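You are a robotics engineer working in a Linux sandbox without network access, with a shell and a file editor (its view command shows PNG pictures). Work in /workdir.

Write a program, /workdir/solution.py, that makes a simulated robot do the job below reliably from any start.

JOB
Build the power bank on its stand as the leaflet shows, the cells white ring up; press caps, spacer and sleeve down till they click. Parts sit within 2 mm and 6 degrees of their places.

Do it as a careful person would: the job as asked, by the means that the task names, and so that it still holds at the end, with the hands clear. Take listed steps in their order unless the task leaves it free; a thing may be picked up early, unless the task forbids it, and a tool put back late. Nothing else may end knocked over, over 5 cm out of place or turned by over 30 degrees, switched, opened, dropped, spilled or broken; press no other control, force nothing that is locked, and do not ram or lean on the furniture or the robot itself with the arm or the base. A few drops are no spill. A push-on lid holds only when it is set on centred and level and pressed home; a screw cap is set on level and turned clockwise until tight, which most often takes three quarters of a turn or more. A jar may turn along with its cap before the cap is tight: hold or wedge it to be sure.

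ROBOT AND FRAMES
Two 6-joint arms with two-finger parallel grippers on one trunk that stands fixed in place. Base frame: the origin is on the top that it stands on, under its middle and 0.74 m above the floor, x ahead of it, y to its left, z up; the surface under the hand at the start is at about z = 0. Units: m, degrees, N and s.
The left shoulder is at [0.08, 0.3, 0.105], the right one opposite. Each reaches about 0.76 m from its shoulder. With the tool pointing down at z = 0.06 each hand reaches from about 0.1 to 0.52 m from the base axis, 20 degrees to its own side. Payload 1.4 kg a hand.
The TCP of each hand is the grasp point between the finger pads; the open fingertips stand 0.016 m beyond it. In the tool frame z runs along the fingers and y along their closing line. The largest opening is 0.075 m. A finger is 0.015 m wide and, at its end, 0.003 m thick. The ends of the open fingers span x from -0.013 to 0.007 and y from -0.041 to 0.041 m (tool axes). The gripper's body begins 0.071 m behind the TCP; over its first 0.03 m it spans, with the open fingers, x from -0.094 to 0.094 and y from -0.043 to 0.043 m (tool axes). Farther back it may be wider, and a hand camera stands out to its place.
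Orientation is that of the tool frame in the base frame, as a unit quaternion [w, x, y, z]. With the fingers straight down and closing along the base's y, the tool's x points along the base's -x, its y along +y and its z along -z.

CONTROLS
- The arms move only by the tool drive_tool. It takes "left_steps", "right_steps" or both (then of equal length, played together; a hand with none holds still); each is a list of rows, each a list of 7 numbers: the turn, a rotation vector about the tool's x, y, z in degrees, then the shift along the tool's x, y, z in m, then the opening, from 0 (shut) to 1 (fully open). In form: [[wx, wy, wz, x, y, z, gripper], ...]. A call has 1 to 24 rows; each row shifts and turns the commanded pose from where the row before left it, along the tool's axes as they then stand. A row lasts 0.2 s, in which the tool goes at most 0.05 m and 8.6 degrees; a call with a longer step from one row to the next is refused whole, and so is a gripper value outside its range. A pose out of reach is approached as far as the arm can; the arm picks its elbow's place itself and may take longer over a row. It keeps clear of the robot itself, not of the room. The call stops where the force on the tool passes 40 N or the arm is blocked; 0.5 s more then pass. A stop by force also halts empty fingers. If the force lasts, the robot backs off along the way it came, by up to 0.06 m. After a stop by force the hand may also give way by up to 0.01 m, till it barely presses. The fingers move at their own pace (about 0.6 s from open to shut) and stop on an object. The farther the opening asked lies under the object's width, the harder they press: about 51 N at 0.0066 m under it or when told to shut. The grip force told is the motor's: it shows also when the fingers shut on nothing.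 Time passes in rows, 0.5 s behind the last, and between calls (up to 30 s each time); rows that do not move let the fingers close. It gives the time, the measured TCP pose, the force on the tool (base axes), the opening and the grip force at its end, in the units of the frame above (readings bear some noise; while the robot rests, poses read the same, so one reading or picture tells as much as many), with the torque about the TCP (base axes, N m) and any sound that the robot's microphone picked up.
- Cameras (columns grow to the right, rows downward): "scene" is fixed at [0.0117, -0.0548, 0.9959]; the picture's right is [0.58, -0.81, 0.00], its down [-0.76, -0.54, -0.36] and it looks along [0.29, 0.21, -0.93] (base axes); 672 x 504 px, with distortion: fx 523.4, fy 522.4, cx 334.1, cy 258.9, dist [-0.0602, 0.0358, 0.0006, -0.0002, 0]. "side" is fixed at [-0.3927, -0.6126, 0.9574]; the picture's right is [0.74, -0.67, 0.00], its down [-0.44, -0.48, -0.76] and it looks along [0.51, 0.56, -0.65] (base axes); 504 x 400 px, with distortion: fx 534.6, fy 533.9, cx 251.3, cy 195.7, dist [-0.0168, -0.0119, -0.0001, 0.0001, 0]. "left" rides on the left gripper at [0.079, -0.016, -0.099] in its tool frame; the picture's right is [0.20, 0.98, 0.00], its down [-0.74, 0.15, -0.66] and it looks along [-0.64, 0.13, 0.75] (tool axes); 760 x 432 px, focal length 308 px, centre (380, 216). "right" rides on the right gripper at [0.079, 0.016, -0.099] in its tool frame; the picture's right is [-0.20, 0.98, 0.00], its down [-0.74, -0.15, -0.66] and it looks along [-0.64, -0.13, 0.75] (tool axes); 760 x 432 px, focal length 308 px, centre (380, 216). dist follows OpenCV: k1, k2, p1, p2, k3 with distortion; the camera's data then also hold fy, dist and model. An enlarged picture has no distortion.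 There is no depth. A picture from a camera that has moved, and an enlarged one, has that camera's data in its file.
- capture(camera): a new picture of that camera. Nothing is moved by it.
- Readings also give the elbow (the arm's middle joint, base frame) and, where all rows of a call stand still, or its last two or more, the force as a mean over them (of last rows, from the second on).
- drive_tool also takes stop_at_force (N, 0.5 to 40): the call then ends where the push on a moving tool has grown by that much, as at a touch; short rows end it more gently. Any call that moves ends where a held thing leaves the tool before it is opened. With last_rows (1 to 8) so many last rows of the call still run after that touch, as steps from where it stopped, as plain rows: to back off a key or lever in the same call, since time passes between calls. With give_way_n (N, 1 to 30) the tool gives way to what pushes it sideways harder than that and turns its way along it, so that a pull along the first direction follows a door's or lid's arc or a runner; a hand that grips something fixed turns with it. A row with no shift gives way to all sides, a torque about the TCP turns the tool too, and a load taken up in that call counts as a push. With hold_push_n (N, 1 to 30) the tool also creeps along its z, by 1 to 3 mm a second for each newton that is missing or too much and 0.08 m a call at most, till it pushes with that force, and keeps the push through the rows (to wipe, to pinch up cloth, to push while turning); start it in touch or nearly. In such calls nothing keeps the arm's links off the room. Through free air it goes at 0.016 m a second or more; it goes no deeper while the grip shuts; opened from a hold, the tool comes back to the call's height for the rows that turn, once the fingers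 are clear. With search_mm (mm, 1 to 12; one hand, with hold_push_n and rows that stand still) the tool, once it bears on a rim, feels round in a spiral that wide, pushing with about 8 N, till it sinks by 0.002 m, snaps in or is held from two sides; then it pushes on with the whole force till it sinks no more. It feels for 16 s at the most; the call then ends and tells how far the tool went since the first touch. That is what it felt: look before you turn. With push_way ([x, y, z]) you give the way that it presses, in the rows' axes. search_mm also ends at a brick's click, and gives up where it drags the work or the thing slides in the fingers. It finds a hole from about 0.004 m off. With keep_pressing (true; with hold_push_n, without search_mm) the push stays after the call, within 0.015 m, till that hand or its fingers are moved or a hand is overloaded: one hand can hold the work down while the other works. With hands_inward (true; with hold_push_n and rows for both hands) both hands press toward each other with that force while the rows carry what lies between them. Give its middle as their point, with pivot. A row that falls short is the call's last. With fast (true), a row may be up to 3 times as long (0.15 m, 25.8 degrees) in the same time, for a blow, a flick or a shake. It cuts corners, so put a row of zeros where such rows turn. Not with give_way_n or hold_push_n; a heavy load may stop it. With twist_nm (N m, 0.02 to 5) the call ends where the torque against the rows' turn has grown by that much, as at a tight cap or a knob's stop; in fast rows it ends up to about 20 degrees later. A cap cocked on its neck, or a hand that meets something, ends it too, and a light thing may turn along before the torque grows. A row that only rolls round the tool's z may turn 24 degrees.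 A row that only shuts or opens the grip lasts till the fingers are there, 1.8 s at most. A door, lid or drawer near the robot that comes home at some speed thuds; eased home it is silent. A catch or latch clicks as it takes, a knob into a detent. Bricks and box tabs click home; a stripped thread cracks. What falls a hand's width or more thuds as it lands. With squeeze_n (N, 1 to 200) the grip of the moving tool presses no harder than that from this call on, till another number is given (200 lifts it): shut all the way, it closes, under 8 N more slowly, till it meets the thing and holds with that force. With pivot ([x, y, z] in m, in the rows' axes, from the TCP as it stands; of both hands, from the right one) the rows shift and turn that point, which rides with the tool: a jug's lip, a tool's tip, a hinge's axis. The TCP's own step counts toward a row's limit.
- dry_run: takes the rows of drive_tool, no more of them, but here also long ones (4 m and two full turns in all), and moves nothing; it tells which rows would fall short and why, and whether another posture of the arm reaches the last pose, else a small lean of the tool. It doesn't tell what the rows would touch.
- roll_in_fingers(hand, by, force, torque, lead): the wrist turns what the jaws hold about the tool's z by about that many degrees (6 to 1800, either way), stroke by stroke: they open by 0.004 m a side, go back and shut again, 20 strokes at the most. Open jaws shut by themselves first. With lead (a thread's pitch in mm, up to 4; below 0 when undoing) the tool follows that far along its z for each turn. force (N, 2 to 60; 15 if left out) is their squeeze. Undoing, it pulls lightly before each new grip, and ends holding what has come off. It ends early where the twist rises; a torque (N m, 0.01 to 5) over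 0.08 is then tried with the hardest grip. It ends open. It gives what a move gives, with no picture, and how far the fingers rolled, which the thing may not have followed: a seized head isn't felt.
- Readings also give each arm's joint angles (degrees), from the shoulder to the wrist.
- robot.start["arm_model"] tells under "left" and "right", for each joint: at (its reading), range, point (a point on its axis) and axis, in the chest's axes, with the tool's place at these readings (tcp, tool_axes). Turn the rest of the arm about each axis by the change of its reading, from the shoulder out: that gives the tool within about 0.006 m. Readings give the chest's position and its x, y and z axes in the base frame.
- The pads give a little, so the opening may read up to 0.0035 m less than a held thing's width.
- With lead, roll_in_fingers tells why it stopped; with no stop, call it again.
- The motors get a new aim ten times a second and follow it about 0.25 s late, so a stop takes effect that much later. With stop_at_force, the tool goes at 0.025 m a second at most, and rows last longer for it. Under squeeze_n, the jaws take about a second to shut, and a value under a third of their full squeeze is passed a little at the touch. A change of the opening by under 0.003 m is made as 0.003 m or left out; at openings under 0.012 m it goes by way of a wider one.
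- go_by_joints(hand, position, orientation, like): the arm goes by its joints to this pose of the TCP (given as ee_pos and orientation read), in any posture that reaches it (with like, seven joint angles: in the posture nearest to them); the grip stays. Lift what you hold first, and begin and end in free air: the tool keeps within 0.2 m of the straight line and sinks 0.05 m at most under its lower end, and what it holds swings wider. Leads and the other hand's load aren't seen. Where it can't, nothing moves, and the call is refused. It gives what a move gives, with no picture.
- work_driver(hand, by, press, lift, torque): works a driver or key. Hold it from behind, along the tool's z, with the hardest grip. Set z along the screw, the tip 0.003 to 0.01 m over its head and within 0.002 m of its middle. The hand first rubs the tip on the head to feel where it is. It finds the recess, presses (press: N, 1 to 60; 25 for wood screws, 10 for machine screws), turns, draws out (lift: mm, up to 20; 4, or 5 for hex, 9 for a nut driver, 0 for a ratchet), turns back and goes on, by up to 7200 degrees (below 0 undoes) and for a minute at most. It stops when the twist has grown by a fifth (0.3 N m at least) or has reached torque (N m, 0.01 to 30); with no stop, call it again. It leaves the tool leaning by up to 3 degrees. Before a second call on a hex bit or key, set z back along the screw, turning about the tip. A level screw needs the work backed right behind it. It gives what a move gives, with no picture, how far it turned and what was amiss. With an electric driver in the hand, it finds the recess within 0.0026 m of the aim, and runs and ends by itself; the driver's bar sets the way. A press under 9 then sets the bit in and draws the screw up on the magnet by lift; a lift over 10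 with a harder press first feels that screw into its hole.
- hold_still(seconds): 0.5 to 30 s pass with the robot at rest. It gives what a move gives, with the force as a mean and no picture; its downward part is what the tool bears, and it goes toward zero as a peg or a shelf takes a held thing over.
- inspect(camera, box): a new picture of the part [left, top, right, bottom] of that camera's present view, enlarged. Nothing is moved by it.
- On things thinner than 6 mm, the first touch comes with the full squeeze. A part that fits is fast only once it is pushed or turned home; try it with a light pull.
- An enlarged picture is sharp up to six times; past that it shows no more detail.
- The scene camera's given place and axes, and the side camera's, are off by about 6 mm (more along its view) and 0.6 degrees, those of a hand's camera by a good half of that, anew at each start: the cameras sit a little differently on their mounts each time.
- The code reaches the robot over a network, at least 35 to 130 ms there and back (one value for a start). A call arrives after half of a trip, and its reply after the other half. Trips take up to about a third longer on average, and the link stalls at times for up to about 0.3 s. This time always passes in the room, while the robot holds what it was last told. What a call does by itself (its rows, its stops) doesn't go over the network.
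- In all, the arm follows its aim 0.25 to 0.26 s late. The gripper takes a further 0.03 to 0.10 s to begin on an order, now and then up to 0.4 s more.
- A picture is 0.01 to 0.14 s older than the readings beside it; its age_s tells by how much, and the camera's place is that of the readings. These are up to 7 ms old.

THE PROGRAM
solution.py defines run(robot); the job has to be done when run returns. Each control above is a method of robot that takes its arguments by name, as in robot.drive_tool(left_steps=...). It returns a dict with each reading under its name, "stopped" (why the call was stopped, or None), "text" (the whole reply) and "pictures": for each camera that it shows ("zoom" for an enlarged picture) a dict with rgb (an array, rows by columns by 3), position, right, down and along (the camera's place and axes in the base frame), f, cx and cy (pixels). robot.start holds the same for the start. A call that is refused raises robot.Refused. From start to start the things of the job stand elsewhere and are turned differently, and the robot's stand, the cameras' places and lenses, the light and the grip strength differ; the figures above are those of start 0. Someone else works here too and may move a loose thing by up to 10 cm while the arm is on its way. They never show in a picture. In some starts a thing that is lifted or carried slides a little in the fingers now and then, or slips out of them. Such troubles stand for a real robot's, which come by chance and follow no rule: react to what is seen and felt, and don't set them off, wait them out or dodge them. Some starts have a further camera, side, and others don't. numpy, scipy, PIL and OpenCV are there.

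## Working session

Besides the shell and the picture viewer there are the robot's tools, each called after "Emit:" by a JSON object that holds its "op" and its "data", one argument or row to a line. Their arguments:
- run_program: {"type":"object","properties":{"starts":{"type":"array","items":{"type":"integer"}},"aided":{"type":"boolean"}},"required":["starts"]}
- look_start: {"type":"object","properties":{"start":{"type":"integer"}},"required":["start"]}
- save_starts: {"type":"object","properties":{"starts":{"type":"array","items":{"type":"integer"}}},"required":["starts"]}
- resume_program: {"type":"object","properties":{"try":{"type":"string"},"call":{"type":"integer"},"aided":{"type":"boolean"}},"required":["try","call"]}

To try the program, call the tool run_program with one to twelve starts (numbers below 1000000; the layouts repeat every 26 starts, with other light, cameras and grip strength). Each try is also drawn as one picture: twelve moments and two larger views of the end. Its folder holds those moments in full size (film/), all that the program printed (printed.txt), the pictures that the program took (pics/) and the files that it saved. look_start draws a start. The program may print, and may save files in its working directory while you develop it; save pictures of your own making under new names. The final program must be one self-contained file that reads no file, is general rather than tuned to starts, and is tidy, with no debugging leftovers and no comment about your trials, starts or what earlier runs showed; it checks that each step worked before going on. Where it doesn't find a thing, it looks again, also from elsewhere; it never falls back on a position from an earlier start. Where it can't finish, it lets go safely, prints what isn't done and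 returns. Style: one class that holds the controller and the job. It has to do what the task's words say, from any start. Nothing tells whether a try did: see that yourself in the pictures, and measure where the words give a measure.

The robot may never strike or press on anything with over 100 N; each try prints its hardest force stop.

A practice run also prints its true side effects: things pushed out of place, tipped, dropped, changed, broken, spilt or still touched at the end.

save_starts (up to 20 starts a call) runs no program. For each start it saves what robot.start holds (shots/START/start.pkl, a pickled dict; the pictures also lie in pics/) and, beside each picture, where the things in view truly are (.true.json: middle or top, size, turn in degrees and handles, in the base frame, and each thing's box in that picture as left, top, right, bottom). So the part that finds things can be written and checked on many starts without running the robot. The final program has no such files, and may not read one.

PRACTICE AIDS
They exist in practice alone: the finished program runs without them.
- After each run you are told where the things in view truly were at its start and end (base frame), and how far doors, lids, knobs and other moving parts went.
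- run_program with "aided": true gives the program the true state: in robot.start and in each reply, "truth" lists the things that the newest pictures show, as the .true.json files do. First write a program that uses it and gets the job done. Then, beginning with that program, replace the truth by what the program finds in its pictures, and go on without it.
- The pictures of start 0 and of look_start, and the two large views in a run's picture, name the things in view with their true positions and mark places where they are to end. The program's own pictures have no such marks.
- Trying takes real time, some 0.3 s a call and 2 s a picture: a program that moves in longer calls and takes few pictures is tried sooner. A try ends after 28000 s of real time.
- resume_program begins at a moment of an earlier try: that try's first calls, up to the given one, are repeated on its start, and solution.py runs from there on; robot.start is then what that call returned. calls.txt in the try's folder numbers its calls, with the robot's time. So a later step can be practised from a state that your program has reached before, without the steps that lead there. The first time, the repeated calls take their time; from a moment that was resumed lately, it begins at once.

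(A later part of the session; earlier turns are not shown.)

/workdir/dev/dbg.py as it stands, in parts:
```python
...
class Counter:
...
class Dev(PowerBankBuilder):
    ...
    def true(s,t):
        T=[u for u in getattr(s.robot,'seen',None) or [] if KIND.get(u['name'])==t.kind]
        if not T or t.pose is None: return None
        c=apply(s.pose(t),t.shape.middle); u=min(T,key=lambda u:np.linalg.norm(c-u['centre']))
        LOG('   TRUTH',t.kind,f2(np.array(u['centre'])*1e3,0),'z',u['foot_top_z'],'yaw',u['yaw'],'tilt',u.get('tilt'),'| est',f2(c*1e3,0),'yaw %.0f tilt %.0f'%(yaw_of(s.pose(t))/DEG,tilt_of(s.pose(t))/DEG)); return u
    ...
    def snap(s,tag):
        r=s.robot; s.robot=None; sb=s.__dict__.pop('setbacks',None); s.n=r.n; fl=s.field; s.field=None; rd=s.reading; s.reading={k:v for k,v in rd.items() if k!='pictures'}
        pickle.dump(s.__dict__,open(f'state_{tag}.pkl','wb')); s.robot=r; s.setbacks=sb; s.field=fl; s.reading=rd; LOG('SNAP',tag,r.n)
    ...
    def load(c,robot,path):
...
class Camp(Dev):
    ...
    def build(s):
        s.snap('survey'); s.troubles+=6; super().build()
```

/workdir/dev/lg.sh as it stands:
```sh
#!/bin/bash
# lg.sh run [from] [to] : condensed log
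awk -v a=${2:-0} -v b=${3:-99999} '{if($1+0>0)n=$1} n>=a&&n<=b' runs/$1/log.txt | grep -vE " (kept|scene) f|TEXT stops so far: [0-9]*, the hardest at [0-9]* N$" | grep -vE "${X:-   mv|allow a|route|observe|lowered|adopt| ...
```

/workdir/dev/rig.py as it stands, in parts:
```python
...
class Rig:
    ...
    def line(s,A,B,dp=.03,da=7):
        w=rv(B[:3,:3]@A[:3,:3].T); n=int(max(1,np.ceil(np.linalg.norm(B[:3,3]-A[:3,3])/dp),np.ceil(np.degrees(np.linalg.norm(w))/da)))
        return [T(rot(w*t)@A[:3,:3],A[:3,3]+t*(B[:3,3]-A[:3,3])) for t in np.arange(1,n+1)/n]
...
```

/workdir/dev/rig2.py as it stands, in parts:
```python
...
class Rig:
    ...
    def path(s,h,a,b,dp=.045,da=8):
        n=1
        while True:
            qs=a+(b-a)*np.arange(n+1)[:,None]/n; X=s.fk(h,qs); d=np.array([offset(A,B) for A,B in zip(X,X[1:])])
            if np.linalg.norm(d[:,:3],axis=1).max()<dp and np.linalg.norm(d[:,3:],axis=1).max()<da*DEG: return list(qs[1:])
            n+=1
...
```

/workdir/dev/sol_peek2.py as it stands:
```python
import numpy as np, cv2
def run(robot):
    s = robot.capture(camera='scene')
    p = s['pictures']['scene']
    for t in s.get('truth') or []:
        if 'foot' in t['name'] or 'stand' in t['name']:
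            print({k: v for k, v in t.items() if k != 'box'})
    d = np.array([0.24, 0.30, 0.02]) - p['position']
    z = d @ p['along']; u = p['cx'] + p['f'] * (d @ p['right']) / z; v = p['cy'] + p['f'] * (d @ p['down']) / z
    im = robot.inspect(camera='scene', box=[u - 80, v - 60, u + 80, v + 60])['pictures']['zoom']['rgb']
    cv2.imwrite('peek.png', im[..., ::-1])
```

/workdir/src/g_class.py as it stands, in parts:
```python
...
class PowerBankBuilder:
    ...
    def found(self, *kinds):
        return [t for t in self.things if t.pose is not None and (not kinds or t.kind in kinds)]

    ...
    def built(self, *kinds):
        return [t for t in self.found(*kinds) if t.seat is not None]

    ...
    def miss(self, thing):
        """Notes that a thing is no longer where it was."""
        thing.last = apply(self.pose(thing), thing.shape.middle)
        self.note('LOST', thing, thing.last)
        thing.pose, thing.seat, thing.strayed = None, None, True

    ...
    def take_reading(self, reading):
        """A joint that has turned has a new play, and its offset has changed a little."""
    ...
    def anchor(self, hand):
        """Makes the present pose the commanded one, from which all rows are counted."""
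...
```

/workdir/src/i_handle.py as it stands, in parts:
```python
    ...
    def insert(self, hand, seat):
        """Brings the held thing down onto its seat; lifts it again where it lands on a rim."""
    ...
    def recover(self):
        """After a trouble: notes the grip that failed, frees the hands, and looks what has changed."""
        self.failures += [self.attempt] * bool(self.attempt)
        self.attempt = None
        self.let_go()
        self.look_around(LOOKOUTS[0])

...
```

```bash
cd /workdir && cat > dev/sol_res.py <<'E'
import sys; sys.path.insert(0,'/workdir/dev')
from dbg import *
class Short(Dev):
    def wanted(s): return super().wanted()[:1] if len(s.built()) < 3 else []
def run(robot):
    b=Short.load(None,'/workdir/runs/079_start255/state_survey.pkl')
    b.robot=Counter(robot); b.keep=True; b.setbacks=(Trouble,robot.Refused,ValueError)
    b.take_reading(b.robot.hold_still(seconds=0.5))
    for h in b.hands: h.aim,h.anchored=h.read,False; b.anchor(h)
    cap=b.found('foot cap')[0]; b.miss(cap); cap.last=np.array([.25,.29,.07])
    b.troubles[:]=10
    b.recover(); b.snap('recovered')
    try: b.build()
    except Trouble as e: print(e)
E
cp dev/sol_res.py solution.py
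```

```text
(no output)
```

Emit:
{"op": "resume_program", "data": {
  "try": "077_start255",
  "call": 50,
  "aided": true
}}

```text
start 255: the program ran to its end; ended at 182 s after 100 calls; force stops 0; side effects: none; picture: runs/080_start255/film.png
truly, at the start (base frame, m): steel assembly stand middle [0.232, 0.281, 0.009], turned 172.0 degrees; copper contact plate middle [0.298, 0.466, 0.015], turned -100.0 degrees; purple round cell middle [0.054, 0.069, 0.033], turned 85.0 degrees; purple round cell middle [0.1, -0.079, 0.033], turned 6.0 degrees; purple round cell middle [0.367, 0.304, 0.033], turned 6.0 degrees; purple round cell middle [0.489, 0.0, 0.033], turned -167.0 degrees; purple round cell middle [0.422, 0.188, 0.033], turned -131.0 degrees; red cell bridge middle [0.427, 0.295, 0.008], turned 70.0 degrees; green charger board middle [0.408, 0.448, 0.018], turned -100.0 degrees; black foot cap middle [0.243, 0.476, 0.018], turned -100.0 degrees; white cell spacer middle [0.157, 0.092, 0.011], turned -6.0 degrees; blue metal sleeve middle [0.424, 0.026, 0.043], turned -83.0 degrees; grey top cap middle [0.44, 0.168, 0.004], turned 47.0 degrees; orange dust cap middle [0.18, 0.135, 0.005], turned 46.0 degrees; orange dust cap middle [0.241, -0.032, 0.005], turned -23.0 degrees; teal phone back middle [0.324, -0.29, 0.031], turned -90.0 degrees
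truly, at the end (base frame, m): steel assembly stand middle [0.232, 0.281, 0.009], turned 172.0 degrees; copper contact plate middle [0.231, 0.281, 0.021], turned 172.0 degrees; purple round cell middle [0.054, 0.069, 0.033], turned 85.0 degrees; purple round cell middle [0.1, -0.079, 0.033], turned 6.0 degrees; purple round cell middle [0.367, 0.304, 0.033], turned 6.0 degrees; purple round cell middle [0.489, 0.0, 0.033], turned -167.0 degrees; purple round cell middle [0.422, 0.188, 0.033], turned -131.0 degrees; red cell bridge middle [0.427, 0.295, 0.008], turned 70.0 degrees; green charger board middle [0.408, 0.448, 0.018], turned -100.0 degrees; black foot cap middle [0.232, 0.281, 0.019], turned 172.0 degrees; white cell spacer middle [0.157, 0.092, 0.011], turned -6.0 degrees; blue metal sleeve middle [0.424, 0.026, 0.043], turned -83.0 degrees; grey top cap middle [0.44, 0.168, 0.004], turned 47.0 degrees; orange dust cap middle [0.18, 0.135, 0.005], turned 46.0 degrees; orange dust cap middle [0.241, -0.032, 0.005], turned -23.0 degrees; long parts board middle [0.326, 0.462, 0.007], turned -100.0 degrees
```

```bash
cd /workdir && X="   mv|allow a|route|adopt|fingers|observe" W=200 dev/lg.sh 080_start255 | head -120
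```

```text
3 LOST foot cap [247 475 18]
SNAP search15 15
15 rough foot cap [258 269 22]
   TRUTH foot cap [261 275 23] z [0.018, 0.028] yaw -161.0 tilt 0 | est [261 274 14] yaw -165 tilt 162
SNAP close22 22
22 identify foot cap 161:248/85 18:288/77 4:368/80 175:93/81 11:183/84 168:235/72 0r:365/89 179r:259/72 3:170/82 176:108/74 2:190/83 177:136/75
22 IDENT True
   TRUTH foot cap [261 275 23] z [0.018, 0.028] yaw -161.0 tilt 0 | est [263 275 18] yaw -164 tilt 3
SNAP recovered 22
22 PLAN foot cap [263 275 13] tilt 3 left w29 skew [0 0] tip [0 0 3] lean 3 roll 1 cost 0.9 seat 0/-1
28 lowered [-0.47 -0.94 -0.38 0.05 -0.38 -0.09]
29 width foot cap 28.50
30 regard 0.00 0.90 28.21
   TEXT every row is in reach
36 align foot cap [-1.79 -3.08 -0.00 -0.16 0.36 -0.26] 3.76
   TEXT every row is in reach
39 align foot cap [-0.57 0.22 -0.00 -0.17 -0.05 -0.00] 0.61
   TEXT every row is in reach
41 misfit foot cap [0.4 -0.4 3.7 -0.2 0.0 -0.1] F [1.5]
   TEXT every row is in reach
43 misfit foot cap [0.2 -0.1 3.3 -0.2 0.8 -0.1] F [6.5]
44 misfit foot cap [0.0 -0.0 3.4 -0.2 0.7 -0.1] F [6.5]
   TEXT every row is in reach
   TEXT every row is in reach
   TEXT every row is in reach
   TEXT every row is in reach
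   TEXT every row is in reach
   TEXT every row is in reach
58 lowered [-0.50 0.56 0.28 0.05 -0.13 -0.22]
   TEXT every row is in reach
   TEXT every row is in reach
62 press 0.00 12.30 36.42
   TEXT every row is in reach
64 press 2.50 14.60 36.01
   TEXT every row is in reach
   TEXT heard: snap
66 press 5.00 17.10 35.11
   TEXT every row is in reach
   TEXT every row is in reach
71 fitted foot cap True True
   TRUE foot cap [-0.0 0.0 19.0] [0.014, 0.024] yaw 0.0 tilt 0
SNAP footcap1 71
71 misfit plate [-40.2 -193.6 -5.9 -0.2 -0.1 -91.6] F []
71 misfit plate [40.2 193.6 -5.9 0.1 -0.2 88.4] F []
71 misfit plate [40.2 193.6 -5.9 0.1 -0.2 88.4] F []
71 misfit plate [40.2 193.6 -5.9 0.1 -0.2 88.4] F []
71 PLAN plate [303 465 13] tilt 0 left w21 skew [0 0] tip [0 0 -1] lean 0 roll 0 cost 0.1 seat 0/-1
76 lowered [-0.49 -0.48 -0.95 0.20 -0.34 -0.07]
77 lowered [-0.32 0.59 0.40 -0.06 -0.16 -0.16]
78 width plate 20.80
79 regard 0.00 0.04 28.29
   TEXT every row is in reach
86 align plate [-1.06 -1.22 -0.00 -0.02 0.05 -0.13] 1.70
   TEXT every row is in reach
89 align plate [-0.71 0.04 -0.00 0.01 -0.13 -0.26] 0.75
   TEXT every row is in reach
92 align plate [0.46 -0.36 -0.00 0.14 -0.42 0.18] 0.68
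   TEXT every row is in reach
94 misfit plate [0.4 -0.7 6.5 0.2 -0.0 0.1] F [0.7]
95 misfit plate [-0.1 -0.3 6.3 0.3 -0.0 0.2] F [0.7]
   TEXT every row is in reach
   TEXT every row is in reach
100 misfit plate [0.2 -0.5 0.4 -0.1 -0.2 -0.3] F []
100 fitted plate True False
   TRUE plate [1.0 0.1 21.0] [0.019, 0.022] yaw 0.0 tilt 0
SNAP plate1 100
```

```bash
cd /workdir && sed -n 74,128p runs/077_start255/calls.txt | awk '{printf "%s:%s ",$1,$4}'; cat >> dev/sol_peek2.py <<'E'
    s = robot.hold_still(seconds=0.5)
    print([l for l in s['text'].split('\n') if 'left_ee_pos' in l or 'left_joint' in l or 'left_width' in l or 'left_ori' in l])
    cv2.imwrite('hand.png', robot.capture(camera='left')['pictures']['left']['rgb'][..., ::-1])
E
cp dev/sol_peek2.py solution.py; sed -n 1,82p src/b_arm.py; sed -n 1,120p src/e_room.py
```

```text
74:drive_tool 75:drive_tool 76:drive_tool 77:drive_tool 78:drive_tool 79:inspect 80:inspect 81:dry_run 82:drive_tool 83:inspect 84:dry_run 85:drive_tool 86:inspect 87:dry_run 88:drive_tool 89:inspect 90:dry_run 91:drive_tool 92:drive_tool 93:drive_tool 94:inspect 95:drive_tool 96:dry_run 97:drive_tool 98:inspect 99:dry_run 100:dry_run 101:drive_tool 102:dry_run 103:drive_tool 104:dry_run 105:drive_tool 106:inspect 107:inspect 108:capture 109:inspect 110:inspect 111:inspect 112:inspect 113:inspect 114:inspect 115:inspect 116:inspect 117:inspect 118:drive_tool 119:inspect 120:drive_tool 121:inspect 122:drive_tool 123:drive_tool 124:drive_tool 125:drive_tool 126:drive_tool 127:drive_tool 128:inspect 

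# ---------------------------------------------------------------- the arms

UPPER_ARM, FOREARM, WRIST_LINK = 0.264, np.array([0.245, 0.0, 0.06]), 0.074
SHOULDER = np.array([0.02, 0.0, 0.1051])
WRIST_TO_TCP, WRIST_MOTOR = np.array([0.044, 0.0, 0.1662]), np.array([0.0, 0.0, 0.05])
TOOL_AT_ZERO = np.array([[0.0, 0.0, 1.0], [0.0, 1.0, 0.0], [-1.0, 0.0, 0.0]])
BASES = {'left': np.array([0.06, 0.3, 0.0]), 'right': np.array([0.06, -0.3, 0.0])}
OPEN = 0.075
LIMITS = np.array([[-145, -86, -84, -87, -86, -116], [145, 115, 82, 87, 86, 116]]) * DEG
STRETCHED = np.array([-180, -180, -58, -180, -180, -180]) * DEG


def about(axis, angle):
    """Rotation matrices about the x (0), y (1) or z (2) axis for an array of angles."""
    R = np.zeros(np.shape(angle) + (3, 3))
    i, j = (axis + 1) % 3, (axis + 2) % 3
    R[..., axis, axis] = 1
    R[..., i, i] = R[..., j, j] = np.cos(angle)
    R[..., j, i] = np.sin(angle)
    R[..., i, j] = -R[..., j, i]
    return R


def chain(base, q):
    """Tool poses and the shoulder, elbow, forearm end, wrist and wrist motor points for arrays of joint angles."""
    q = np.asarray(q)
    R = about(2, q[..., 0])
    joints = [base + R @ SHOULDER]
    for k, link in ((1, EZ * UPPER_ARM), (2, FOREARM), (3, EX * WRIST_LINK)):
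        R = R @ about(1, q[..., k])
        joints.append(joints[-1] + R @ link)
    joints.append(joints[-1] + R @ WRIST_MOTOR)
    R = R @ about(2, q[..., 4]) @ about(0, q[..., 5]) @ TOOL_AT_ZERO
    X = np.zeros(q.shape[:-1] + (4, 4))
    X[..., :3, :3], X[..., :3, 3], X[..., 3, 3] = R, joints[3] + R @ WRIST_TO_TCP, 1
    return X, np.stack(joints, -2)


def forward(base, q):
    return chain(base, q)[0]


def inverse(base, X):
    """Joint angles (elbow up) for arrays of tool poses; NaN where the arm is too short."""
    R = X[..., :3, :3]
    w = X[..., :3, 3] - R @ WRIST_TO_TCP - base
    q1 = np.arctan2(w[..., 1], w[..., 0])
    M = about(2, -q1) @ R @ TOOL_AT_ZERO.T
    pitch = np.arctan2(-M[..., 2, 0], M[..., 0, 0])
    a = np.hypot(w[..., 0], w[..., 1]) - WRIST_LINK * np.cos(pitch) - SHOULDER[0]
    b = w[..., 2] + WRIST_LINK * np.sin(pitch) - SHOULDER[2]
    fore = np.linalg.norm(FOREARM)
    c = (a * a + b * b - UPPER_ARM ** 2 - fore ** 2) / (2 * UPPER_ARM * fore)
    bend = np.arccos(np.where(np.abs(c) < 0.98, c, np.nan))
    q2 = np.arctan2(a, b) - np.arctan2(fore * np.sin(bend), UPPER_ARM + fore * np.cos(bend))
    q3 = bend - np.arctan2(FOREARM[0], FOREARM[2])
    return np.stack([q1, q2, q3, pitch - q2 - q3, np.arcsin(np.clip(M[..., 1, 0], -1, 1)),
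                     np.arctan2(-M[..., 1, 2], M[..., 1, 1])], -1)


def slack(q):
    """Distance of the joint angles from their nearest limit; negative where they are out of reach."""
    return np.nan_to_num(np.minimum(q - LIMITS[0], LIMITS[1] - q).min(-1), nan=-1.0)


def steps(base, path):
    """The tool's shifts and turns from each posture to the next."""
    X = forward(base, path)
    return np.array([offset(A, B) for A, B in zip(X, X[1:])])


def strides(base, path):
    """The lengths of those shifts and turns, as shares of a comfortable row."""
    return np.linalg.norm(steps(base, path).reshape(-1, 2, 3), axis=2) / [0.045, 8 * DEG]


def jacobian(base, q):
    """Motion of the tool along and about its own axes for each joint."""
    X = forward(base, np.vstack([q, q + 1e-5 * np.eye(6)]))
    return np.array([offset(X[0], Y) for Y in X[1:]]).T / 1e-5


# ---------------------------------------------------------------- the room

GRID = 6 * MM
LEVELS = np.arange(0, 0.34, 0.01)
COLUMNS = np.stack(np.meshgrid(*(np.arange(a, b, GRID) for a, b in BENCH.T), indexing='ij'), -1)
FEET = np.dstack([COLUMNS, np.zeros(COLUMNS.shape[:2])])
FIXTURES = [(shift(), 0.05, 0.03), (shift(), 0.025, 1.0)] + [(frame(p=base), 0.04, 0.15) for base in BASES.values()]
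BASE_BOX, UPPER_ARM_RADIUS, POLE_CONE = np.array([0.041, 0.116, 0.057]), 0.053, (0.068, 0.36)
# Each ball on the arm is a blend of the five points of the chain, and has a radius.
ARM_BALLS = np.array([(0.45, 0.55, 0, 0, 0, 0.04), (0, 1, 0, 0, 0, 0.05), (0, 0.75, 0.25, 0, 0, 0.04),
                      (0, 0.5, 0.5, 0, 0, 0.04), (0, 0.25, 0.75, 0, 0, 0.04), (0, 0, 1, 0, 0, 0.045),
                      (0, 0, 0, 0, 1, 0.048)])
ROUGH_HAND = np.array([(0, 0, -10, 45, 0), (-15, 0, -60, 55, 0), (-65, 0, -60, 55, 0), (65, 0, -95, 35, 0),
                       (-44, 0, -125, 35, 0), (-44, 0, -185, 42, 0)]) * MM
HAND_CORNERS = np.array([(x, y, z) for x, w, z in ((97, 25, -88), (-95, 45, -45), (7, 45, -55), (-80, 20, -200))
                         for y in (-w, w)]) * MM


def free_heights(view, eye, ground):
    """For each column of the bench, the lowest level through which the view sees bare ground."""
    to_camera = inv(eye)
    feet = apply(to_camera, FEET).astype(np.float32)
    heights = np.full(COLUMNS.shape[:2], np.inf)
    for z in LEVELS[LEVELS < eye[2, 3] - 0.03][::-1]:
        heights[lookup(view, ground, feet + (z * to_camera[:3, 2]).astype(np.float32))] = z
    return heights


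def solid(mask):
    """The broad patches of a mask of the bench, each filled to its convex hull."""
    mask = binary_opening(binary_closing(mask, np.ones((7, 7))), np.ones((7, 7))).astype(np.uint8)
    for contour in cv2.findContours(mask, cv2.RETR_EXTERNAL, cv2.CHAIN_APPROX_SIMPLE)[0]:
        cv2.fillConvexPoly(mask, cv2.convexHull(contour), 1)
    return mask > 0


def distance_field(heights, bins):
    """Distances to whatever stands on the bench. What no view looks through is taken to lean back
    like the leaflets, unless it is at a bin or the table shows behind it; a row with no table in it is a wall."""
    heights = heights.copy()
    x, y = COLUMNS[..., 0], COLUMNS[..., 1]
    bare = heights == 0
    far_edge = np.where(bare, x, -np.inf).max(0)
    behind = np.maximum(x - np.maximum(grey_opening(far_edge, 25), 0.42), 0)
    upright = (x < far_edge) & (x >= 0.4) | grown(bins, 0.06 / GRID)
    heights = np.minimum(heights, np.maximum(0.03 + 2.2 * behind, np.where(upright, 0.13, 0.06 * (x < 0.4))))
    heights[bins] = 0.13
    heights[(x < 0) | (np.min([np.hypot(*(COLUMNS - X[:2, 3]).T).T for X, _, _ in FIXTURES], 0) < 0.1)] = 0
    heights[y > y[:, bare.sum(0) > 10].max() - GRID] = np.inf
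    across = np.stack([cv2.distanceTransform((heights <= z).astype(np.uint8), cv2.DIST_L2, 5) for z in LEVELS], -1)
    across = np.minimum(across, 100) * GRID
    return np.stack([np.hypot(across, np.maximum(z - LEVELS - 0.005, 0)).min(-1) for z in LEVELS], -1) - np.maximum(
        heights[..., None].clip(0, 1) - LEVELS, 0) / 3


def room_distance(field, points):
    where = np.concatenate([(points[..., :2] - BENCH[0]) / GRID, points[..., 2:] / LEVELS[1]], -1)
    return map_coordinates(field, np.moveaxis(where, -1, 0), order=1, mode='nearest')


def prism_distance(X, high, radius, points):
    """Signed distance of points from an upright prism with rounded corners that stands with its middle at pose X."""
    p = apply(inv(X), points)
    a, b = np.abs(p[..., 0]) - high[0] + radius, np.abs(p[..., 1]) - high[1] + radius
    side = np.hypot(np.maximum(a, 0), np.maximum(b, 0)) + np.minimum(np.maximum(a, b), 0) - radius
    up = np.abs(p[..., 2] - high[2] / 2) - high[2] / 2
    return np.hypot(np.maximum(side, 0), np.maximum(up, 0)) + np.minimum(np.maximum(side, up), 0)


def hand_balls(hand, width):
    """Balls (x, y, z, radius, room to spare) on the gripper and the way of its fingers, in the tool's axes."""
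    rows = (((-3, 4), 1.4, 14.5, 1.5, 0), ((-11, -3, 5), 2, 6, 2, 0), ((-18, -7, 4), 3, -3, 3, 0),
            ((-29, -14, 1), 6, -16, 6, 1), ((-45, -24, -3), 11, -32, 11, 3), ((-80, -45, -8), 14, -50, 14, 4))
    finger = np.array([(x, *rest) for xs, *rest in rows for x in xs]) * MM
    body = [(x, y, -64, 18, 5) for x in (-77, -44, -11) for y in (-27, 0, 27)]
    body += [(-29, 0, -16, 6, 1), (-45, 0, -32, 11, 3), (-80, 0, -50, 14, 4),
             (79, -16 * np.sign(hand.base[1]), -99, 20, 5), (50, 0, -90, 16, 5), (20, 0, -85, 16, 5),
             (-44, 0, -100, 30, 6), (-44, 0, -135, 30, 6), (-44, 0, -166, 36, 8), (-44, 0, -200, 36, 8)]
    finger[:, 1] += width / 2
    return np.vstack([finger, finger * [1, -1, 1, 1, 1], np.array(body) * MM])


def placed(X, balls):
    """The centres of the balls for arrays of tool poses."""
    return balls[:, :3] @ np.swapaxes(X[..., :3, :3], -1, -2) + X[..., None, :3, 3]


def mount_distance(points):
    """Signed distance of points from the zones round the bases and the pole that the robot keeps its hands out of."""
    over = np.array([np.abs(points - base) - BASE_BOX for base in BASES.values()])
    boxes = np.linalg.norm(np.maximum(over, 0), axis=-1) + np.minimum(over.max(-1), 0)
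    cone = np.hypot(points[..., 0], points[..., 1]) - POLE_CONE[0] + POLE_CONE[1] * points[..., 2]
    return np.minimum(boxes.min(0), cone)


def body_room(hand, q):
    """How far the commanded postures keep the open hand from where the robot stops it for its own body's sake."""
    balls = hand_balls(hand, OPEN)
    X, joints = chain(hand.base, q)
    p, shoulder, arm = placed(X, balls), joints[..., :1, :], joints[..., 1:2, :] - joints[..., :1, :]
    along = np.clip(np.sum((p - shoulder) * arm, -1, keepdims=True) / UPPER_ARM ** 2, 0, 1)
    gap = np.linalg.norm(p - shoulder - along * arm, axis=-1) - UPPER_ARM_RADIUS
    return (np.minimum(gap, mount_distance(p)) - balls[:, 3]).min(-1)


def load_balls(X, shape):
    """Balls on the surface of a held thing."""
    counts = np.ceil((shape.high - shape.low) / 0.028).astype(int) + 1
    r = 2 * MM
    points = list(itertools.product(*(np.linspace(a + r, b - r, n) for a, b, n in zip(shape.low, shape.high, counts))))
    return np.c_[apply(X, points), np.full(len(points), r), np.zeros(len(points))]


def arm_balls(base, q, carried):
    """Centres, radii and wanted spare room of the balls that the tool carries and of those on the arm."""
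    X, joints = chain(base, q)
    return (np.concatenate([placed(X, carried), ARM_BALLS[:, :5] @ joints], -2), np.r_[carried[:, 3], ARM_BALLS[:, 5]],
            np.r_[carried[:, 4], np.full(len(ARM_BALLS), 0.01)])
```

Emit:
{"op": "resume_program", "data": {
  "try": "077_start255",
  "call": 98,
  "aided": true
}}

```text
start 255: the program ran to its end; ended at 132 s after 4 calls; force stops 0; side effects: none; picture: runs/081_start255/film.png
truly, at the start (base frame, m): steel assembly stand middle [0.232, 0.281, 0.009], turned 172.0 degrees; copper contact plate middle [0.298, 0.466, 0.015], turned -100.0 degrees; purple round cell middle [0.054, 0.069, 0.033], turned 85.0 degrees; purple round cell middle [0.1, -0.079, 0.033], turned 6.0 degrees; purple round cell middle [0.367, 0.304, 0.033], turned 6.0 degrees; purple round cell middle [0.489, 0.0, 0.033], turned -167.0 degrees; purple round cell middle [0.422, 0.188, 0.033], turned -131.0 degrees; red cell bridge middle [0.427, 0.295, 0.008], turned 70.0 degrees; green charger board middle [0.408, 0.448, 0.018], turned -100.0 degrees; black foot cap middle [0.243, 0.476, 0.018], turned -100.0 degrees; white cell spacer middle [0.157, 0.092, 0.011], turned -6.0 degrees; blue metal sleeve middle [0.424, 0.026, 0.043], turned -83.0 degrees; grey top cap middle [0.44, 0.168, 0.004], turned 47.0 degrees; orange dust cap middle [0.18, 0.135, 0.005], turned 46.0 degrees; orange dust cap middle [0.241, -0.032, 0.005], turned -23.0 degrees; teal phone back middle [0.324, -0.29, 0.031], turned -90.0 degrees
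truly, at the end (base frame, m): steel assembly stand middle [0.232, 0.281, 0.009], turned 172.0 degrees; copper contact plate middle [0.298, 0.466, 0.015], turned -100.0 degrees; purple round cell middle [0.054, 0.069, 0.033], turned 85.0 degrees; purple round cell middle [0.1, -0.079, 0.033], turned 6.0 degrees; purple round cell middle [0.367, 0.304, 0.033], turned 6.0 degrees; purple round cell middle [0.489, 0.0, 0.033], turned -167.0 degrees; purple round cell middle [0.422, 0.188, 0.033], turned -131.0 degrees; red cell bridge middle [0.427, 0.295, 0.008], turned 70.0 degrees; green charger board middle [0.408, 0.448, 0.018], turned -100.0 degrees; black foot cap middle [0.232, 0.282, 0.02], turned 172.0 degrees; white cell spacer middle [0.157, 0.092, 0.011], turned -6.0 degrees; blue metal sleeve middle [0.424, 0.026, 0.043], turned -83.0 degrees; grey top cap middle [0.44, 0.168, 0.004], turned 47.0 degrees; orange dust cap middle [0.18, 0.135, 0.005], turned 46.0 degrees; orange dust cap middle [0.241, -0.032, 0.005], turned -23.0 degrees; long parts board middle [0.326, 0.462, 0.007], turned -100.0 degrees
{'name': 'steel assembly stand', 'centre': [0.232, 0.281, 0.009], 'size': [0.15, 0.08, 0.018], 'yaw': 172.0, 'tilt': 0, 'foot_top_z': [0.0, 0.018]}
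{'name': 'black foot cap', 'centre': [0.232, 0.282, 0.02], 'size': [0.113, 0.029, 0.01], 'yaw': 172.0, 'tilt': 0, 'foot_top_z': [0.015, 0.025]}
['left_ee_pos: [0.2366, 0.2803, 0.0497]', 'left_orientation: [0.087, 0.05, 0.995, -0.016]', 'left_width: 0.0', 'left_joint angles: [5.1, -18.9, 0.0, 136.6, 52.3, 88.5, -0.5]']
```

```bash
cd /workdir && python3 - <<'E'
import cv2,numpy as np
im=cv2.imread('runs/077_start253/film.png')
t=[cv2.resize(im[r*200+65:r*200+135,c*320+85:c*320+185],None,fx=3.2,fy=3.2,interpolation=cv2.INTER_CUBIC) for r in range(3) for c in range(4)]
for x in t: cv2.line(x,(100,0),(100,300),(0,255,255),1)
cv2.imwrite('v/a.png',np.vstack([np.hstack(t[i:i+4]) for i in (0,4,8)]))
E
awk '{print $1,$2,$4}' runs/077_start253/calls.txt | grep -n go_by
```

```text
1:1 0.8 go_by_joints
5:5 6.5 go_by_joints
394:394 580.7 go_by_joints
```

View /workdir/v/a.png

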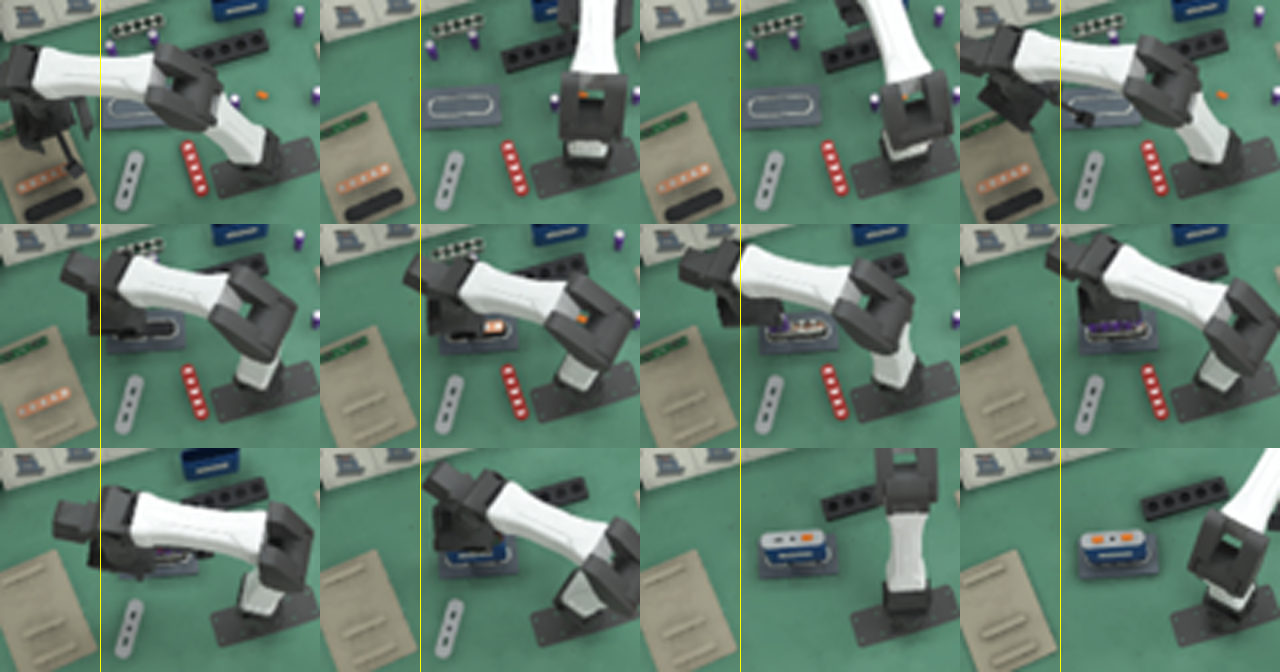

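```bash
cd /workdir && awk '$2>100 && $2<205 {printf "%s@%s:%s ",$1,$2,substr($4,1,3)}' runs/077_start253/calls.txt; cat > dev/sol_short.py <<'E'
import sys; sys.path.insert(0,'/workdir/dev')
from dbg import *
class Short(Dev):
    def wanted(s): return super().wanted()[:1] if len(s.built()) < 3 else []
    def build(s): s.snap('survey'); s.troubles += 8; super().build()
    def find_place(s,view,thing):
        r=super().find_place(view,thing); s.true(s.stand); return r
def run(robot):
    Short(robot).run()
E
cp dev/sol_short.py solution.py
```

```text
111@102.5:dri 112@106.1:dri 113@106.2:ins 114@107.9:dri 115@108.0:ins 116@110.0:dri 117@112.8:dri 118@114.7:dri 119@117.9:dri 120@118.0:ins 121@118.3:ins 122@122.4:dri 123@122.5:ins 124@126.2:dri 125@126.3:ins 126@129.7:dri 127@129.8:ins 128@133.3:dri 129@133.4:ins 130@136.8:dri 131@136.9:ins 132@139.4:dri 133@140.2:dri 134@140.3:ins 135@141.6:dri 136@142.6:dri 137@144.4:dri 138@144.5:ins 139@147.4:dri 140@149.2:dri 141@149.3:ins 142@151.4:dri 143@153.0:dri 144@154.0:dri 145@155.0:dri 146@156.0:dri 147@157.0:dri 148@158.0:dri 149@159.2:dri 150@161.0:dri 151@162.0:dri 152@164.7:dri 153@164.8:ins 154@166.5:dri 155@166.6:ins 156@168.7:dri 157@171.9:dri 158@175.1:dri 159@178.3:dri 160@181.1:dri 161@182.9:dri 162@186.1:dri 163@186.2:ins 164@186.6:ins 165@191.2:dri 166@191.3:ins 167@194.9:dri 168@195.0:ins 169@198.5:dri 170@198.6:ins 171@202.1:dri 172@202.2:ins 173@204.7:dri 174@204.8:ins 
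```

Emit:
{"op": "run_program", "data": {
  "starts": [253],
  "aided": true
}}

```text
start 253: the program ran to its end; ended at 154 s after 127 calls; force stops 0; side effects: none; picture: runs/082_start253/film.png
truly, at the start (base frame, m): steel assembly stand middle [0.241, 0.49, 0.009], turned -103.0 degrees; copper contact plate middle [0.158, 0.699, 0.015], turned -82.0 degrees; purple round cell middle [0.359, 0.514, 0.033], turned 162.0 degrees; purple round cell middle [0.156, 0.17, 0.033], turned -12.0 degrees; purple round cell middle [0.356, 0.43, 0.033], turned 30.0 degrees; purple round cell middle [0.187, 0.32, 0.033], turned 79.0 degrees; purple round cell middle [0.32, 0.15, 0.033], turned 166.0 degrees; red cell bridge middle [0.097, 0.426, 0.008], turned 1.0 degrees; green charger board middle [0.269, 0.714, 0.018], turned -82.0 degrees; black foot cap middle [0.103, 0.691, 0.018], turned -82.0 degrees; white cell spacer middle [0.402, 0.453, 0.011], turned -91.0 degrees; blue metal sleeve middle [0.378, 0.251, 0.043], turned -94.0 degrees; grey top cap middle [0.11, 0.548, 0.004], turned -31.0 degrees; orange dust cap middle [0.423, 0.192, 0.005], turned -90.0 degrees; orange dust cap middle [0.196, 0.263, 0.005], turned -126.0 degrees; long parts board middle [0.186, 0.702, 0.007], turned -82.0 degrees
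truly, at the end (base frame, m): steel assembly stand middle [0.241, 0.49, 0.009], turned -103.0 degrees; copper contact plate middle [0.241, 0.49, 0.021], turned -104.0 degrees; purple round cell middle [0.359, 0.514, 0.033], turned 162.0 degrees; purple round cell middle [0.156, 0.17, 0.033], turned -12.0 degrees; purple round cell middle [0.356, 0.43, 0.033], turned 30.0 degrees; purple round cell middle [0.187, 0.32, 0.033], turned 79.0 degrees; purple round cell middle [0.32, 0.15, 0.033], turned 166.0 degrees; red cell bridge middle [0.097, 0.426, 0.008], turned 1.0 degrees; green charger board middle [0.269, 0.714, 0.018], turned -82.0 degrees; black foot cap middle [0.241, 0.49, 0.019], turned -103.0 degrees; white cell spacer middle [0.402, 0.453, 0.011], turned -91.0 degrees; blue metal sleeve middle [0.378, 0.251, 0.043], turned -94.0 degrees; grey top cap middle [0.11, 0.548, 0.004], turned -31.0 degrees; orange dust cap middle [0.423, 0.192, 0.005], turned -90.0 degrees; orange dust cap middle [0.196, 0.263, 0.005], turned -126.0 degrees; new socket board middle [0.239, 0.095, 0.015], turned -90.0 degrees
All parts are fitted.
```

```bash
cd /workdir && X="every row|allow a|route|adopt|fingers|observe" W=170 dev/lg.sh 082_start253 60 | head -120
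```

```text
SNAP survey 64
64 PLAN foot cap [107 692 13] tilt 0 left w29 skew [0 0] tip [0 0 3] lean 10 roll 0 cost 0.7 seat 0/1
65    mv r 19 t56 d [-119.9 -0.1 0.1 -1.1 -0.2 -88.1] miss [0.10 -0.42 0.26 -0.14 -1.00 1.50] F [0.1 -1.2 0.7]
67    mv l 31 t63 d [144.5 35.8 -22.4 -20.0 2.4 77.4] miss [0.09 -0.06 0.45 -0.15 0.10 -0.49] F [0.2 -2.6 -0.6]
69    mv l 4 t65 d [-0.3 0.2 4.7 -5.8 -0.0 -0.0] miss [-0.04 0.38 -0.37 0.50 -0.06 0.11] F [-0.1 -0.5 0.1]
71    mv l 7 t67 d [-0.4 0.6 3.4 -4.3 0.1 -0.2] miss [-0.03 0.43 -0.29 0.46 -0.02 -0.49] F [-0.5 0.2 1.3]
71 lowered [1.50 -0.76 1.24 -0.12 0.61 -0.38]
72    mv l 13 t70 d [0.0 -0.2 0.0 0.0 0.0 0.0] miss [0.10 -0.07 0.00 -0.10 -0.10 0.10] F [0.0 -1.6 0.3]
72 lowered [0.31 -0.58 -0.54 0.06 0.24 -0.38]
73 width foot cap 28.50
74    mv l 6 t75 d [0.0 -1.1 -4.1 5.2 0.0 0.0] miss [0.00 0.98 0.05 -0.13 0.00 -0.10] F [-0.2 -0.8 -1.1]
74 regard 0.00 0.00 27.38
75    mv l 11 t78 d [-23.4 -35.9 38.1 -3.3 0.4 -2.0] miss [0.25 -0.34 0.20 -0.09 -0.26 -0.15] F [0.3 1.9 0.4]
   TRUTH stand [241 490 9] z [0.0, 0.018] yaw -103.0 tilt 0 | est [246 490 14] yaw 77 tilt 0
78    mv l 17 t82 d [-13.1 6.7 0.6 -8.4 2.0 -12.7] miss [0.06 0.35 0.52 -0.17 -0.22 -0.06] F [0.7 -0.4 0.3]
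   TRUTH stand [241 490 9] z [0.0, 0.018] yaw -103.0 tilt 0 | est [246 490 14] yaw 77 tilt 0
79 align foot cap [-2.75 -0.50 0.00 -0.24 0.01 -0.10] 2.81
80    mv l 13 t86 d [0.0 0.0 0.0 -0.4 0.6 0.0] miss [-0.10 0.00 0.00 0.05 -0.05 0.00] F [0.5 0.1 0.7]
   TRUTH stand [241 490 9] z [0.0, 0.018] yaw -103.0 tilt 0 | est [246 490 14] yaw 77 tilt 0
81 align foot cap [-0.53 -0.14 0.00 0.03 -0.58 -0.10] 0.58
82    mv l 8 t88 d [0.0 1.7 0.0 0.0 0.0 0.0] miss [0.00 -0.13 0.00 -0.10 -0.20 0.00] F [-1.9 -1.4 2.2]
82 misfit foot cap [-0.8 -0.8 3.6 -0.1 -0.4 -0.1] F [2.2]
83 misfit foot cap [-1.1 -0.2 3.0 0.3 0.1 -0.1] F [5.6]
   TRUTH stand [241 490 9] z [0.0, 0.018] yaw -103.0 tilt 0 | est [246 490 14] yaw 77 tilt 0
84 misfit foot cap [-0.5 -0.2 3.6 0.3 -0.0 -0.1] F [5.6]
87    mv l 6 t93 d [0.0 -1.9 -4.9 6.8 -0.0 0.0] miss [-0.23 -0.16 -0.09 -0.04 0.10 -0.13] F [-0.1 0.9 -1.6]
   TRUTH stand [241 490 9] z [0.0, 0.018] yaw -103.0 tilt 0 | est [246 490 14] yaw 77 tilt 0
90    mv l 6 t98 d [0.7 2.8 1.5 -4.0 0.1 0.8] miss [0.11 0.31 -0.13 -0.04 -0.04 -0.17] F [0.4 -0.6 1.0]
   TRUTH stand [241 490 9] z [0.0, 0.018] yaw -103.0 tilt 0 | est [246 490 14] yaw 77 tilt 0
92    mv l 5 t100 d [0.0 0.4 1.9 -2.2 0.1 0.1] miss [-0.22 0.21 -0.01 -0.04 0.09 -0.04] F [-0.1 1.0 1.4]
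92 lowered [1.04 -0.32 0.95 -0.18 0.20 0.18]
93    mv l 5 t102 d [0.2 0.3 0.9 -1.4 -0.1 0.0] miss [0.00 -0.27 -0.90 1.25 -0.11 -0.14] F [-0.3 -0.2 5.5]
94 press 0.00 10.70 36.77
95 press 2.50 15.60 36.35
96 press 5.00 17.30 36.79
97 press 7.50 19.30 36.40
   TEXT heard: snap
98 press 10.00 21.20 35.15
100    mv l 6 t110 d [0.0 -2.0 -5.1 7.0 -0.0 0.0] miss [-0.31 -0.33 0.17 -0.14 0.10 -0.11] F [-0.6 -0.4 -1.7]
101 fitted foot cap True True
   TRUE foot cap [-0.0 -0.0 19.0] [0.014, 0.024] yaw 0.0 tilt 0
SNAP footcap1 101
101 misfit plate [185.1 127.9 -6.7 -0.1 0.1 20.7] F []
101 misfit plate [-185.1 -127.9 -6.7 0.2 0.1 -159.3] F []
101 misfit plate [185.1 127.9 -6.7 -0.1 0.1 20.7] F []
101 misfit plate [185.1 127.9 -6.7 -0.1 0.1 20.7] F []
101 PLAN plate [163 700 13] tilt 0 left w21 skew [0 0] tip [0 0 0] lean 10 roll -0 cost 1.1 seat 0/1
102    mv l 10 t114 d [28.7 30.9 -40.2 8.7 -0.9 8.0] miss [-0.11 -0.13 0.03 -0.10 0.20 -0.19] F [-0.7 -3.8 -0.4]
104    mv l 4 t115 d [0.1 0.0 5.0 -5.3 -0.2 0.0] miss [-0.08 -0.10 -0.29 0.37 0.06 -0.03] F [1.5 1.2 1.3]
106    mv l 7 t118 d [-0.0 0.7 2.9 -3.5 0.0 -0.1] miss [-0.16 -0.15 0.09 -0.33 0.07 -0.41] F [0.6 0.4 0.3]
106 lowered [-0.58 -1.52 -0.52 0.09 -0.35 -0.27]
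107 width plate 20.80
108    mv l 6 t122 d [-0.0 -1.0 -4.2 5.2 0.0 -0.0] miss [-0.10 0.60 -0.11 0.01 0.10 0.00] F [0.0 -0.2 -1.5]
108 regard 0.00 0.00 27.45
109    mv l 10 t125 d [-16.0 -39.3 42.1 -3.6 -0.8 5.0] miss [-0.17 -0.35 -0.18 -0.01 -0.10 -0.33] F [0.1 1.7 0.4]
   TRUTH stand [241 490 9] z [0.0, 0.018] yaw -103.0 tilt 0 | est [247 490 13] yaw 77 tilt 0
112    mv l 17 t130 d [-12.8 6.7 0.8 -7.8 2.0 -12.8] miss [-0.16 0.48 0.02 0.22 0.03 0.03] F [1.2 -0.1 0.8]
   TRUTH stand [241 490 9] z [0.0, 0.018] yaw -103.0 tilt 0 | est [247 491 13] yaw 77 tilt 0
113 align plate [-1.22 -1.60 -0.00 0.28 0.20 -0.39] 2.28
114    mv l 13 t133 d [0.4 0.0 0.0 0.0 0.0 0.0] miss [-0.03 0.00 -0.10 0.00 0.00 -0.10] F [1.1 -0.6 -0.3]
   TRUTH stand [241 490 9] z [0.0, 0.018] yaw -103.0 tilt 0 | est [248 492 13] yaw 77 tilt 0
115 align plate [-1.39 0.18 -0.00 0.33 0.20 -0.05] 1.41
116    mv l 13 t137 d [0.0 0.0 0.0 -0.3 0.2 0.0] miss [0.00 0.00 0.00 -0.12 -0.16 0.00] F [-0.2 0.1 0.0]
   TRUTH stand [241 490 9] z [0.0, 0.018] yaw -103.0 tilt 0 | est [248 492 13] yaw 77 tilt 0
117 align plate [0.36 -1.00 -0.00 0.21 -0.15 -0.05] 1.10
118    mv l 13 t140 d [0.0 0.0 0.0 0.2 0.2 0.0] miss [-0.10 0.00 0.00 0.02 0.30 0.00] F [-0.4 -0.1 -0.8]
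   TRUTH stand [241 490 9] z [0.0, 0.018] yaw -103.0 tilt 0 | est [248 492 13] yaw 77 tilt 0
119 align plate [0.31 0.75 -0.00 0.82 -0.24 -0.02] 0.83
120    mv l 8 t143 d [0.0 2.1 0.0 0.0 0.0 0.0] miss [0.00 -0.34 0.00 0.00 -0.20 0.00] F [-1.0 -1.3 1.4]
120 misfit plate [0.1 0.1 7.9 0.6 -0.2 -0.1] F [1.4]
121 misfit plate [0.7 0.4 7.9 0.6 -0.2 -0.0] F [4.2]
   TRUTH stand [241 490 9] z [0.0, 0.018] yaw -103.0 tilt 0 | est [248 492 13] yaw 77 tilt 0
122 misfit plate [0.7 0.8 7.9 0.6 -0.2 0.0] F [4.2]
124    mv l 6 t147 d [-0.0 -1.7 -4.3 6.0 0.0 -0.0] miss [0.04 0.05 -0.19 0.03 -0.01 -0.06] F [0.0 -0.5 -1.9]
   TRUTH stand [241 490 9] z [0.0, 0.018] yaw -103.0 tilt 0 | est [248 492 13] yaw 77 tilt 0
125 misfit plate [-0.4 -0.3 1.1 0.3 -0.2 -0.9] F []
125 fitted plate True False
   TRUE plate [-0.0 -0.0 21.0] [0.019, 0.022] yaw -1.0 tilt 0
SNAP plate1 125
127    mv l 26 t154 d [-92.0 -8.5 -15.1 28.0 -5.0 29.3] miss [0.30 -0.52 -0.04 -0.14 -0.30 0.20] F [0.7 -0.6 -1.9]
```

```bash
cd /workdir && cat > dev/sol_peek2.py <<'E'
import numpy as np, cv2
def run(robot):
    s = robot.capture(camera='left')
    cv2.imwrite('hand.png', s['pictures']['left']['rgb'][..., ::-1])
    for t in s.get('truth') or []:
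        if 'foot' in t['name'] or 'stand' in t['name']:
            print({k: v for k, v in t.items() if k not in ('box', 'size')})
    s = robot.hold_still(seconds=0.5)
    print([l for l in s['text'].split('\n') if l.startswith(('left_ee_pos', 'left_joint', 'left_width', 'left_contact'))])
E
cp dev/sol_peek2.py solution.py
```

```text
(no output)
```

Emit:
{"op": "resume_program", "data": {
  "try": "077_start253",
  "call": 141,
  "aided": true
}}

```text
start 253: the program ran to its end; ended at 151 s after 2 calls; force stops 0; side effects: none; picture: runs/083_start253/film.png
truly, at the start (base frame, m): steel assembly stand middle [0.241, 0.49, 0.009], turned -103.0 degrees; copper contact plate middle [0.158, 0.699, 0.015], turned -82.0 degrees; purple round cell middle [0.359, 0.514, 0.033], turned 162.0 degrees; purple round cell middle [0.156, 0.17, 0.033], turned -12.0 degrees; purple round cell middle [0.356, 0.43, 0.033], turned 30.0 degrees; purple round cell middle [0.187, 0.32, 0.033], turned 79.0 degrees; purple round cell middle [0.32, 0.15, 0.033], turned 166.0 degrees; red cell bridge middle [0.097, 0.426, 0.008], turned 1.0 degrees; green charger board middle [0.269, 0.714, 0.018], turned -82.0 degrees; black foot cap middle [0.103, 0.691, 0.018], turned -82.0 degrees; white cell spacer middle [0.402, 0.453, 0.011], turned -91.0 degrees; blue metal sleeve middle [0.378, 0.251, 0.043], turned -94.0 degrees; grey top cap middle [0.11, 0.548, 0.004], turned -31.0 degrees; orange dust cap middle [0.423, 0.192, 0.005], turned -90.0 degrees; orange dust cap middle [0.196, 0.263, 0.005], turned -126.0 degrees; long parts board middle [0.186, 0.702, 0.007], turned -82.0 degrees
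truly, at the end (base frame, m): steel assembly stand middle [0.229, 0.461, 0.009], turned -103.0 degrees; copper contact plate middle [0.158, 0.699, 0.015], turned -82.0 degrees; purple round cell middle [0.359, 0.514, 0.033], turned 162.0 degrees; purple round cell middle [0.156, 0.17, 0.033], turned -12.0 degrees; purple round cell middle [0.356, 0.43, 0.033], turned 30.0 degrees; purple round cell middle [0.187, 0.32, 0.033], turned 79.0 degrees; purple round cell middle [0.32, 0.15, 0.033], turned 166.0 degrees; red cell bridge middle [0.097, 0.426, 0.008], turned 1.0 degrees; green charger board middle [0.269, 0.714, 0.018], turned -82.0 degrees; black foot cap middle [0.228, 0.46, 0.021], turned -103.0 degrees; white cell spacer middle [0.402, 0.453, 0.011], turned -91.0 degrees; blue metal sleeve middle [0.378, 0.251, 0.043], turned -94.0 degrees; grey top cap middle [0.11, 0.548, 0.004], turned -31.0 degrees; orange dust cap middle [0.423, 0.192, 0.005], turned -90.0 degrees; orange dust cap middle [0.196, 0.263, 0.005], turned -126.0 degrees; black cell holder middle [0.304, 0.305, 0.008], turned -90.0 degrees
{'name': 'steel assembly stand', 'centre': [0.231, 0.465, 0.009], 'yaw': -103.0, 'tilt': 0, 'foot_top_z': [0.0, 0.018]}
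{'name': 'black foot cap', 'centre': [0.23, 0.464, 0.021], 'yaw': -103.0, 'tilt': 1, 'foot_top_z': [0.015, 0.028]}
['left_ee_pos: [0.2401, 0.4816, 0.048]', 'left_contact_force: [-0.9, 0.1, 0.8]', 'left_width: 0.0', 'left_joint angles: [-46.9, -0.3, 0.0, 121.7, 50.4, 94.7, 29.3]']
```

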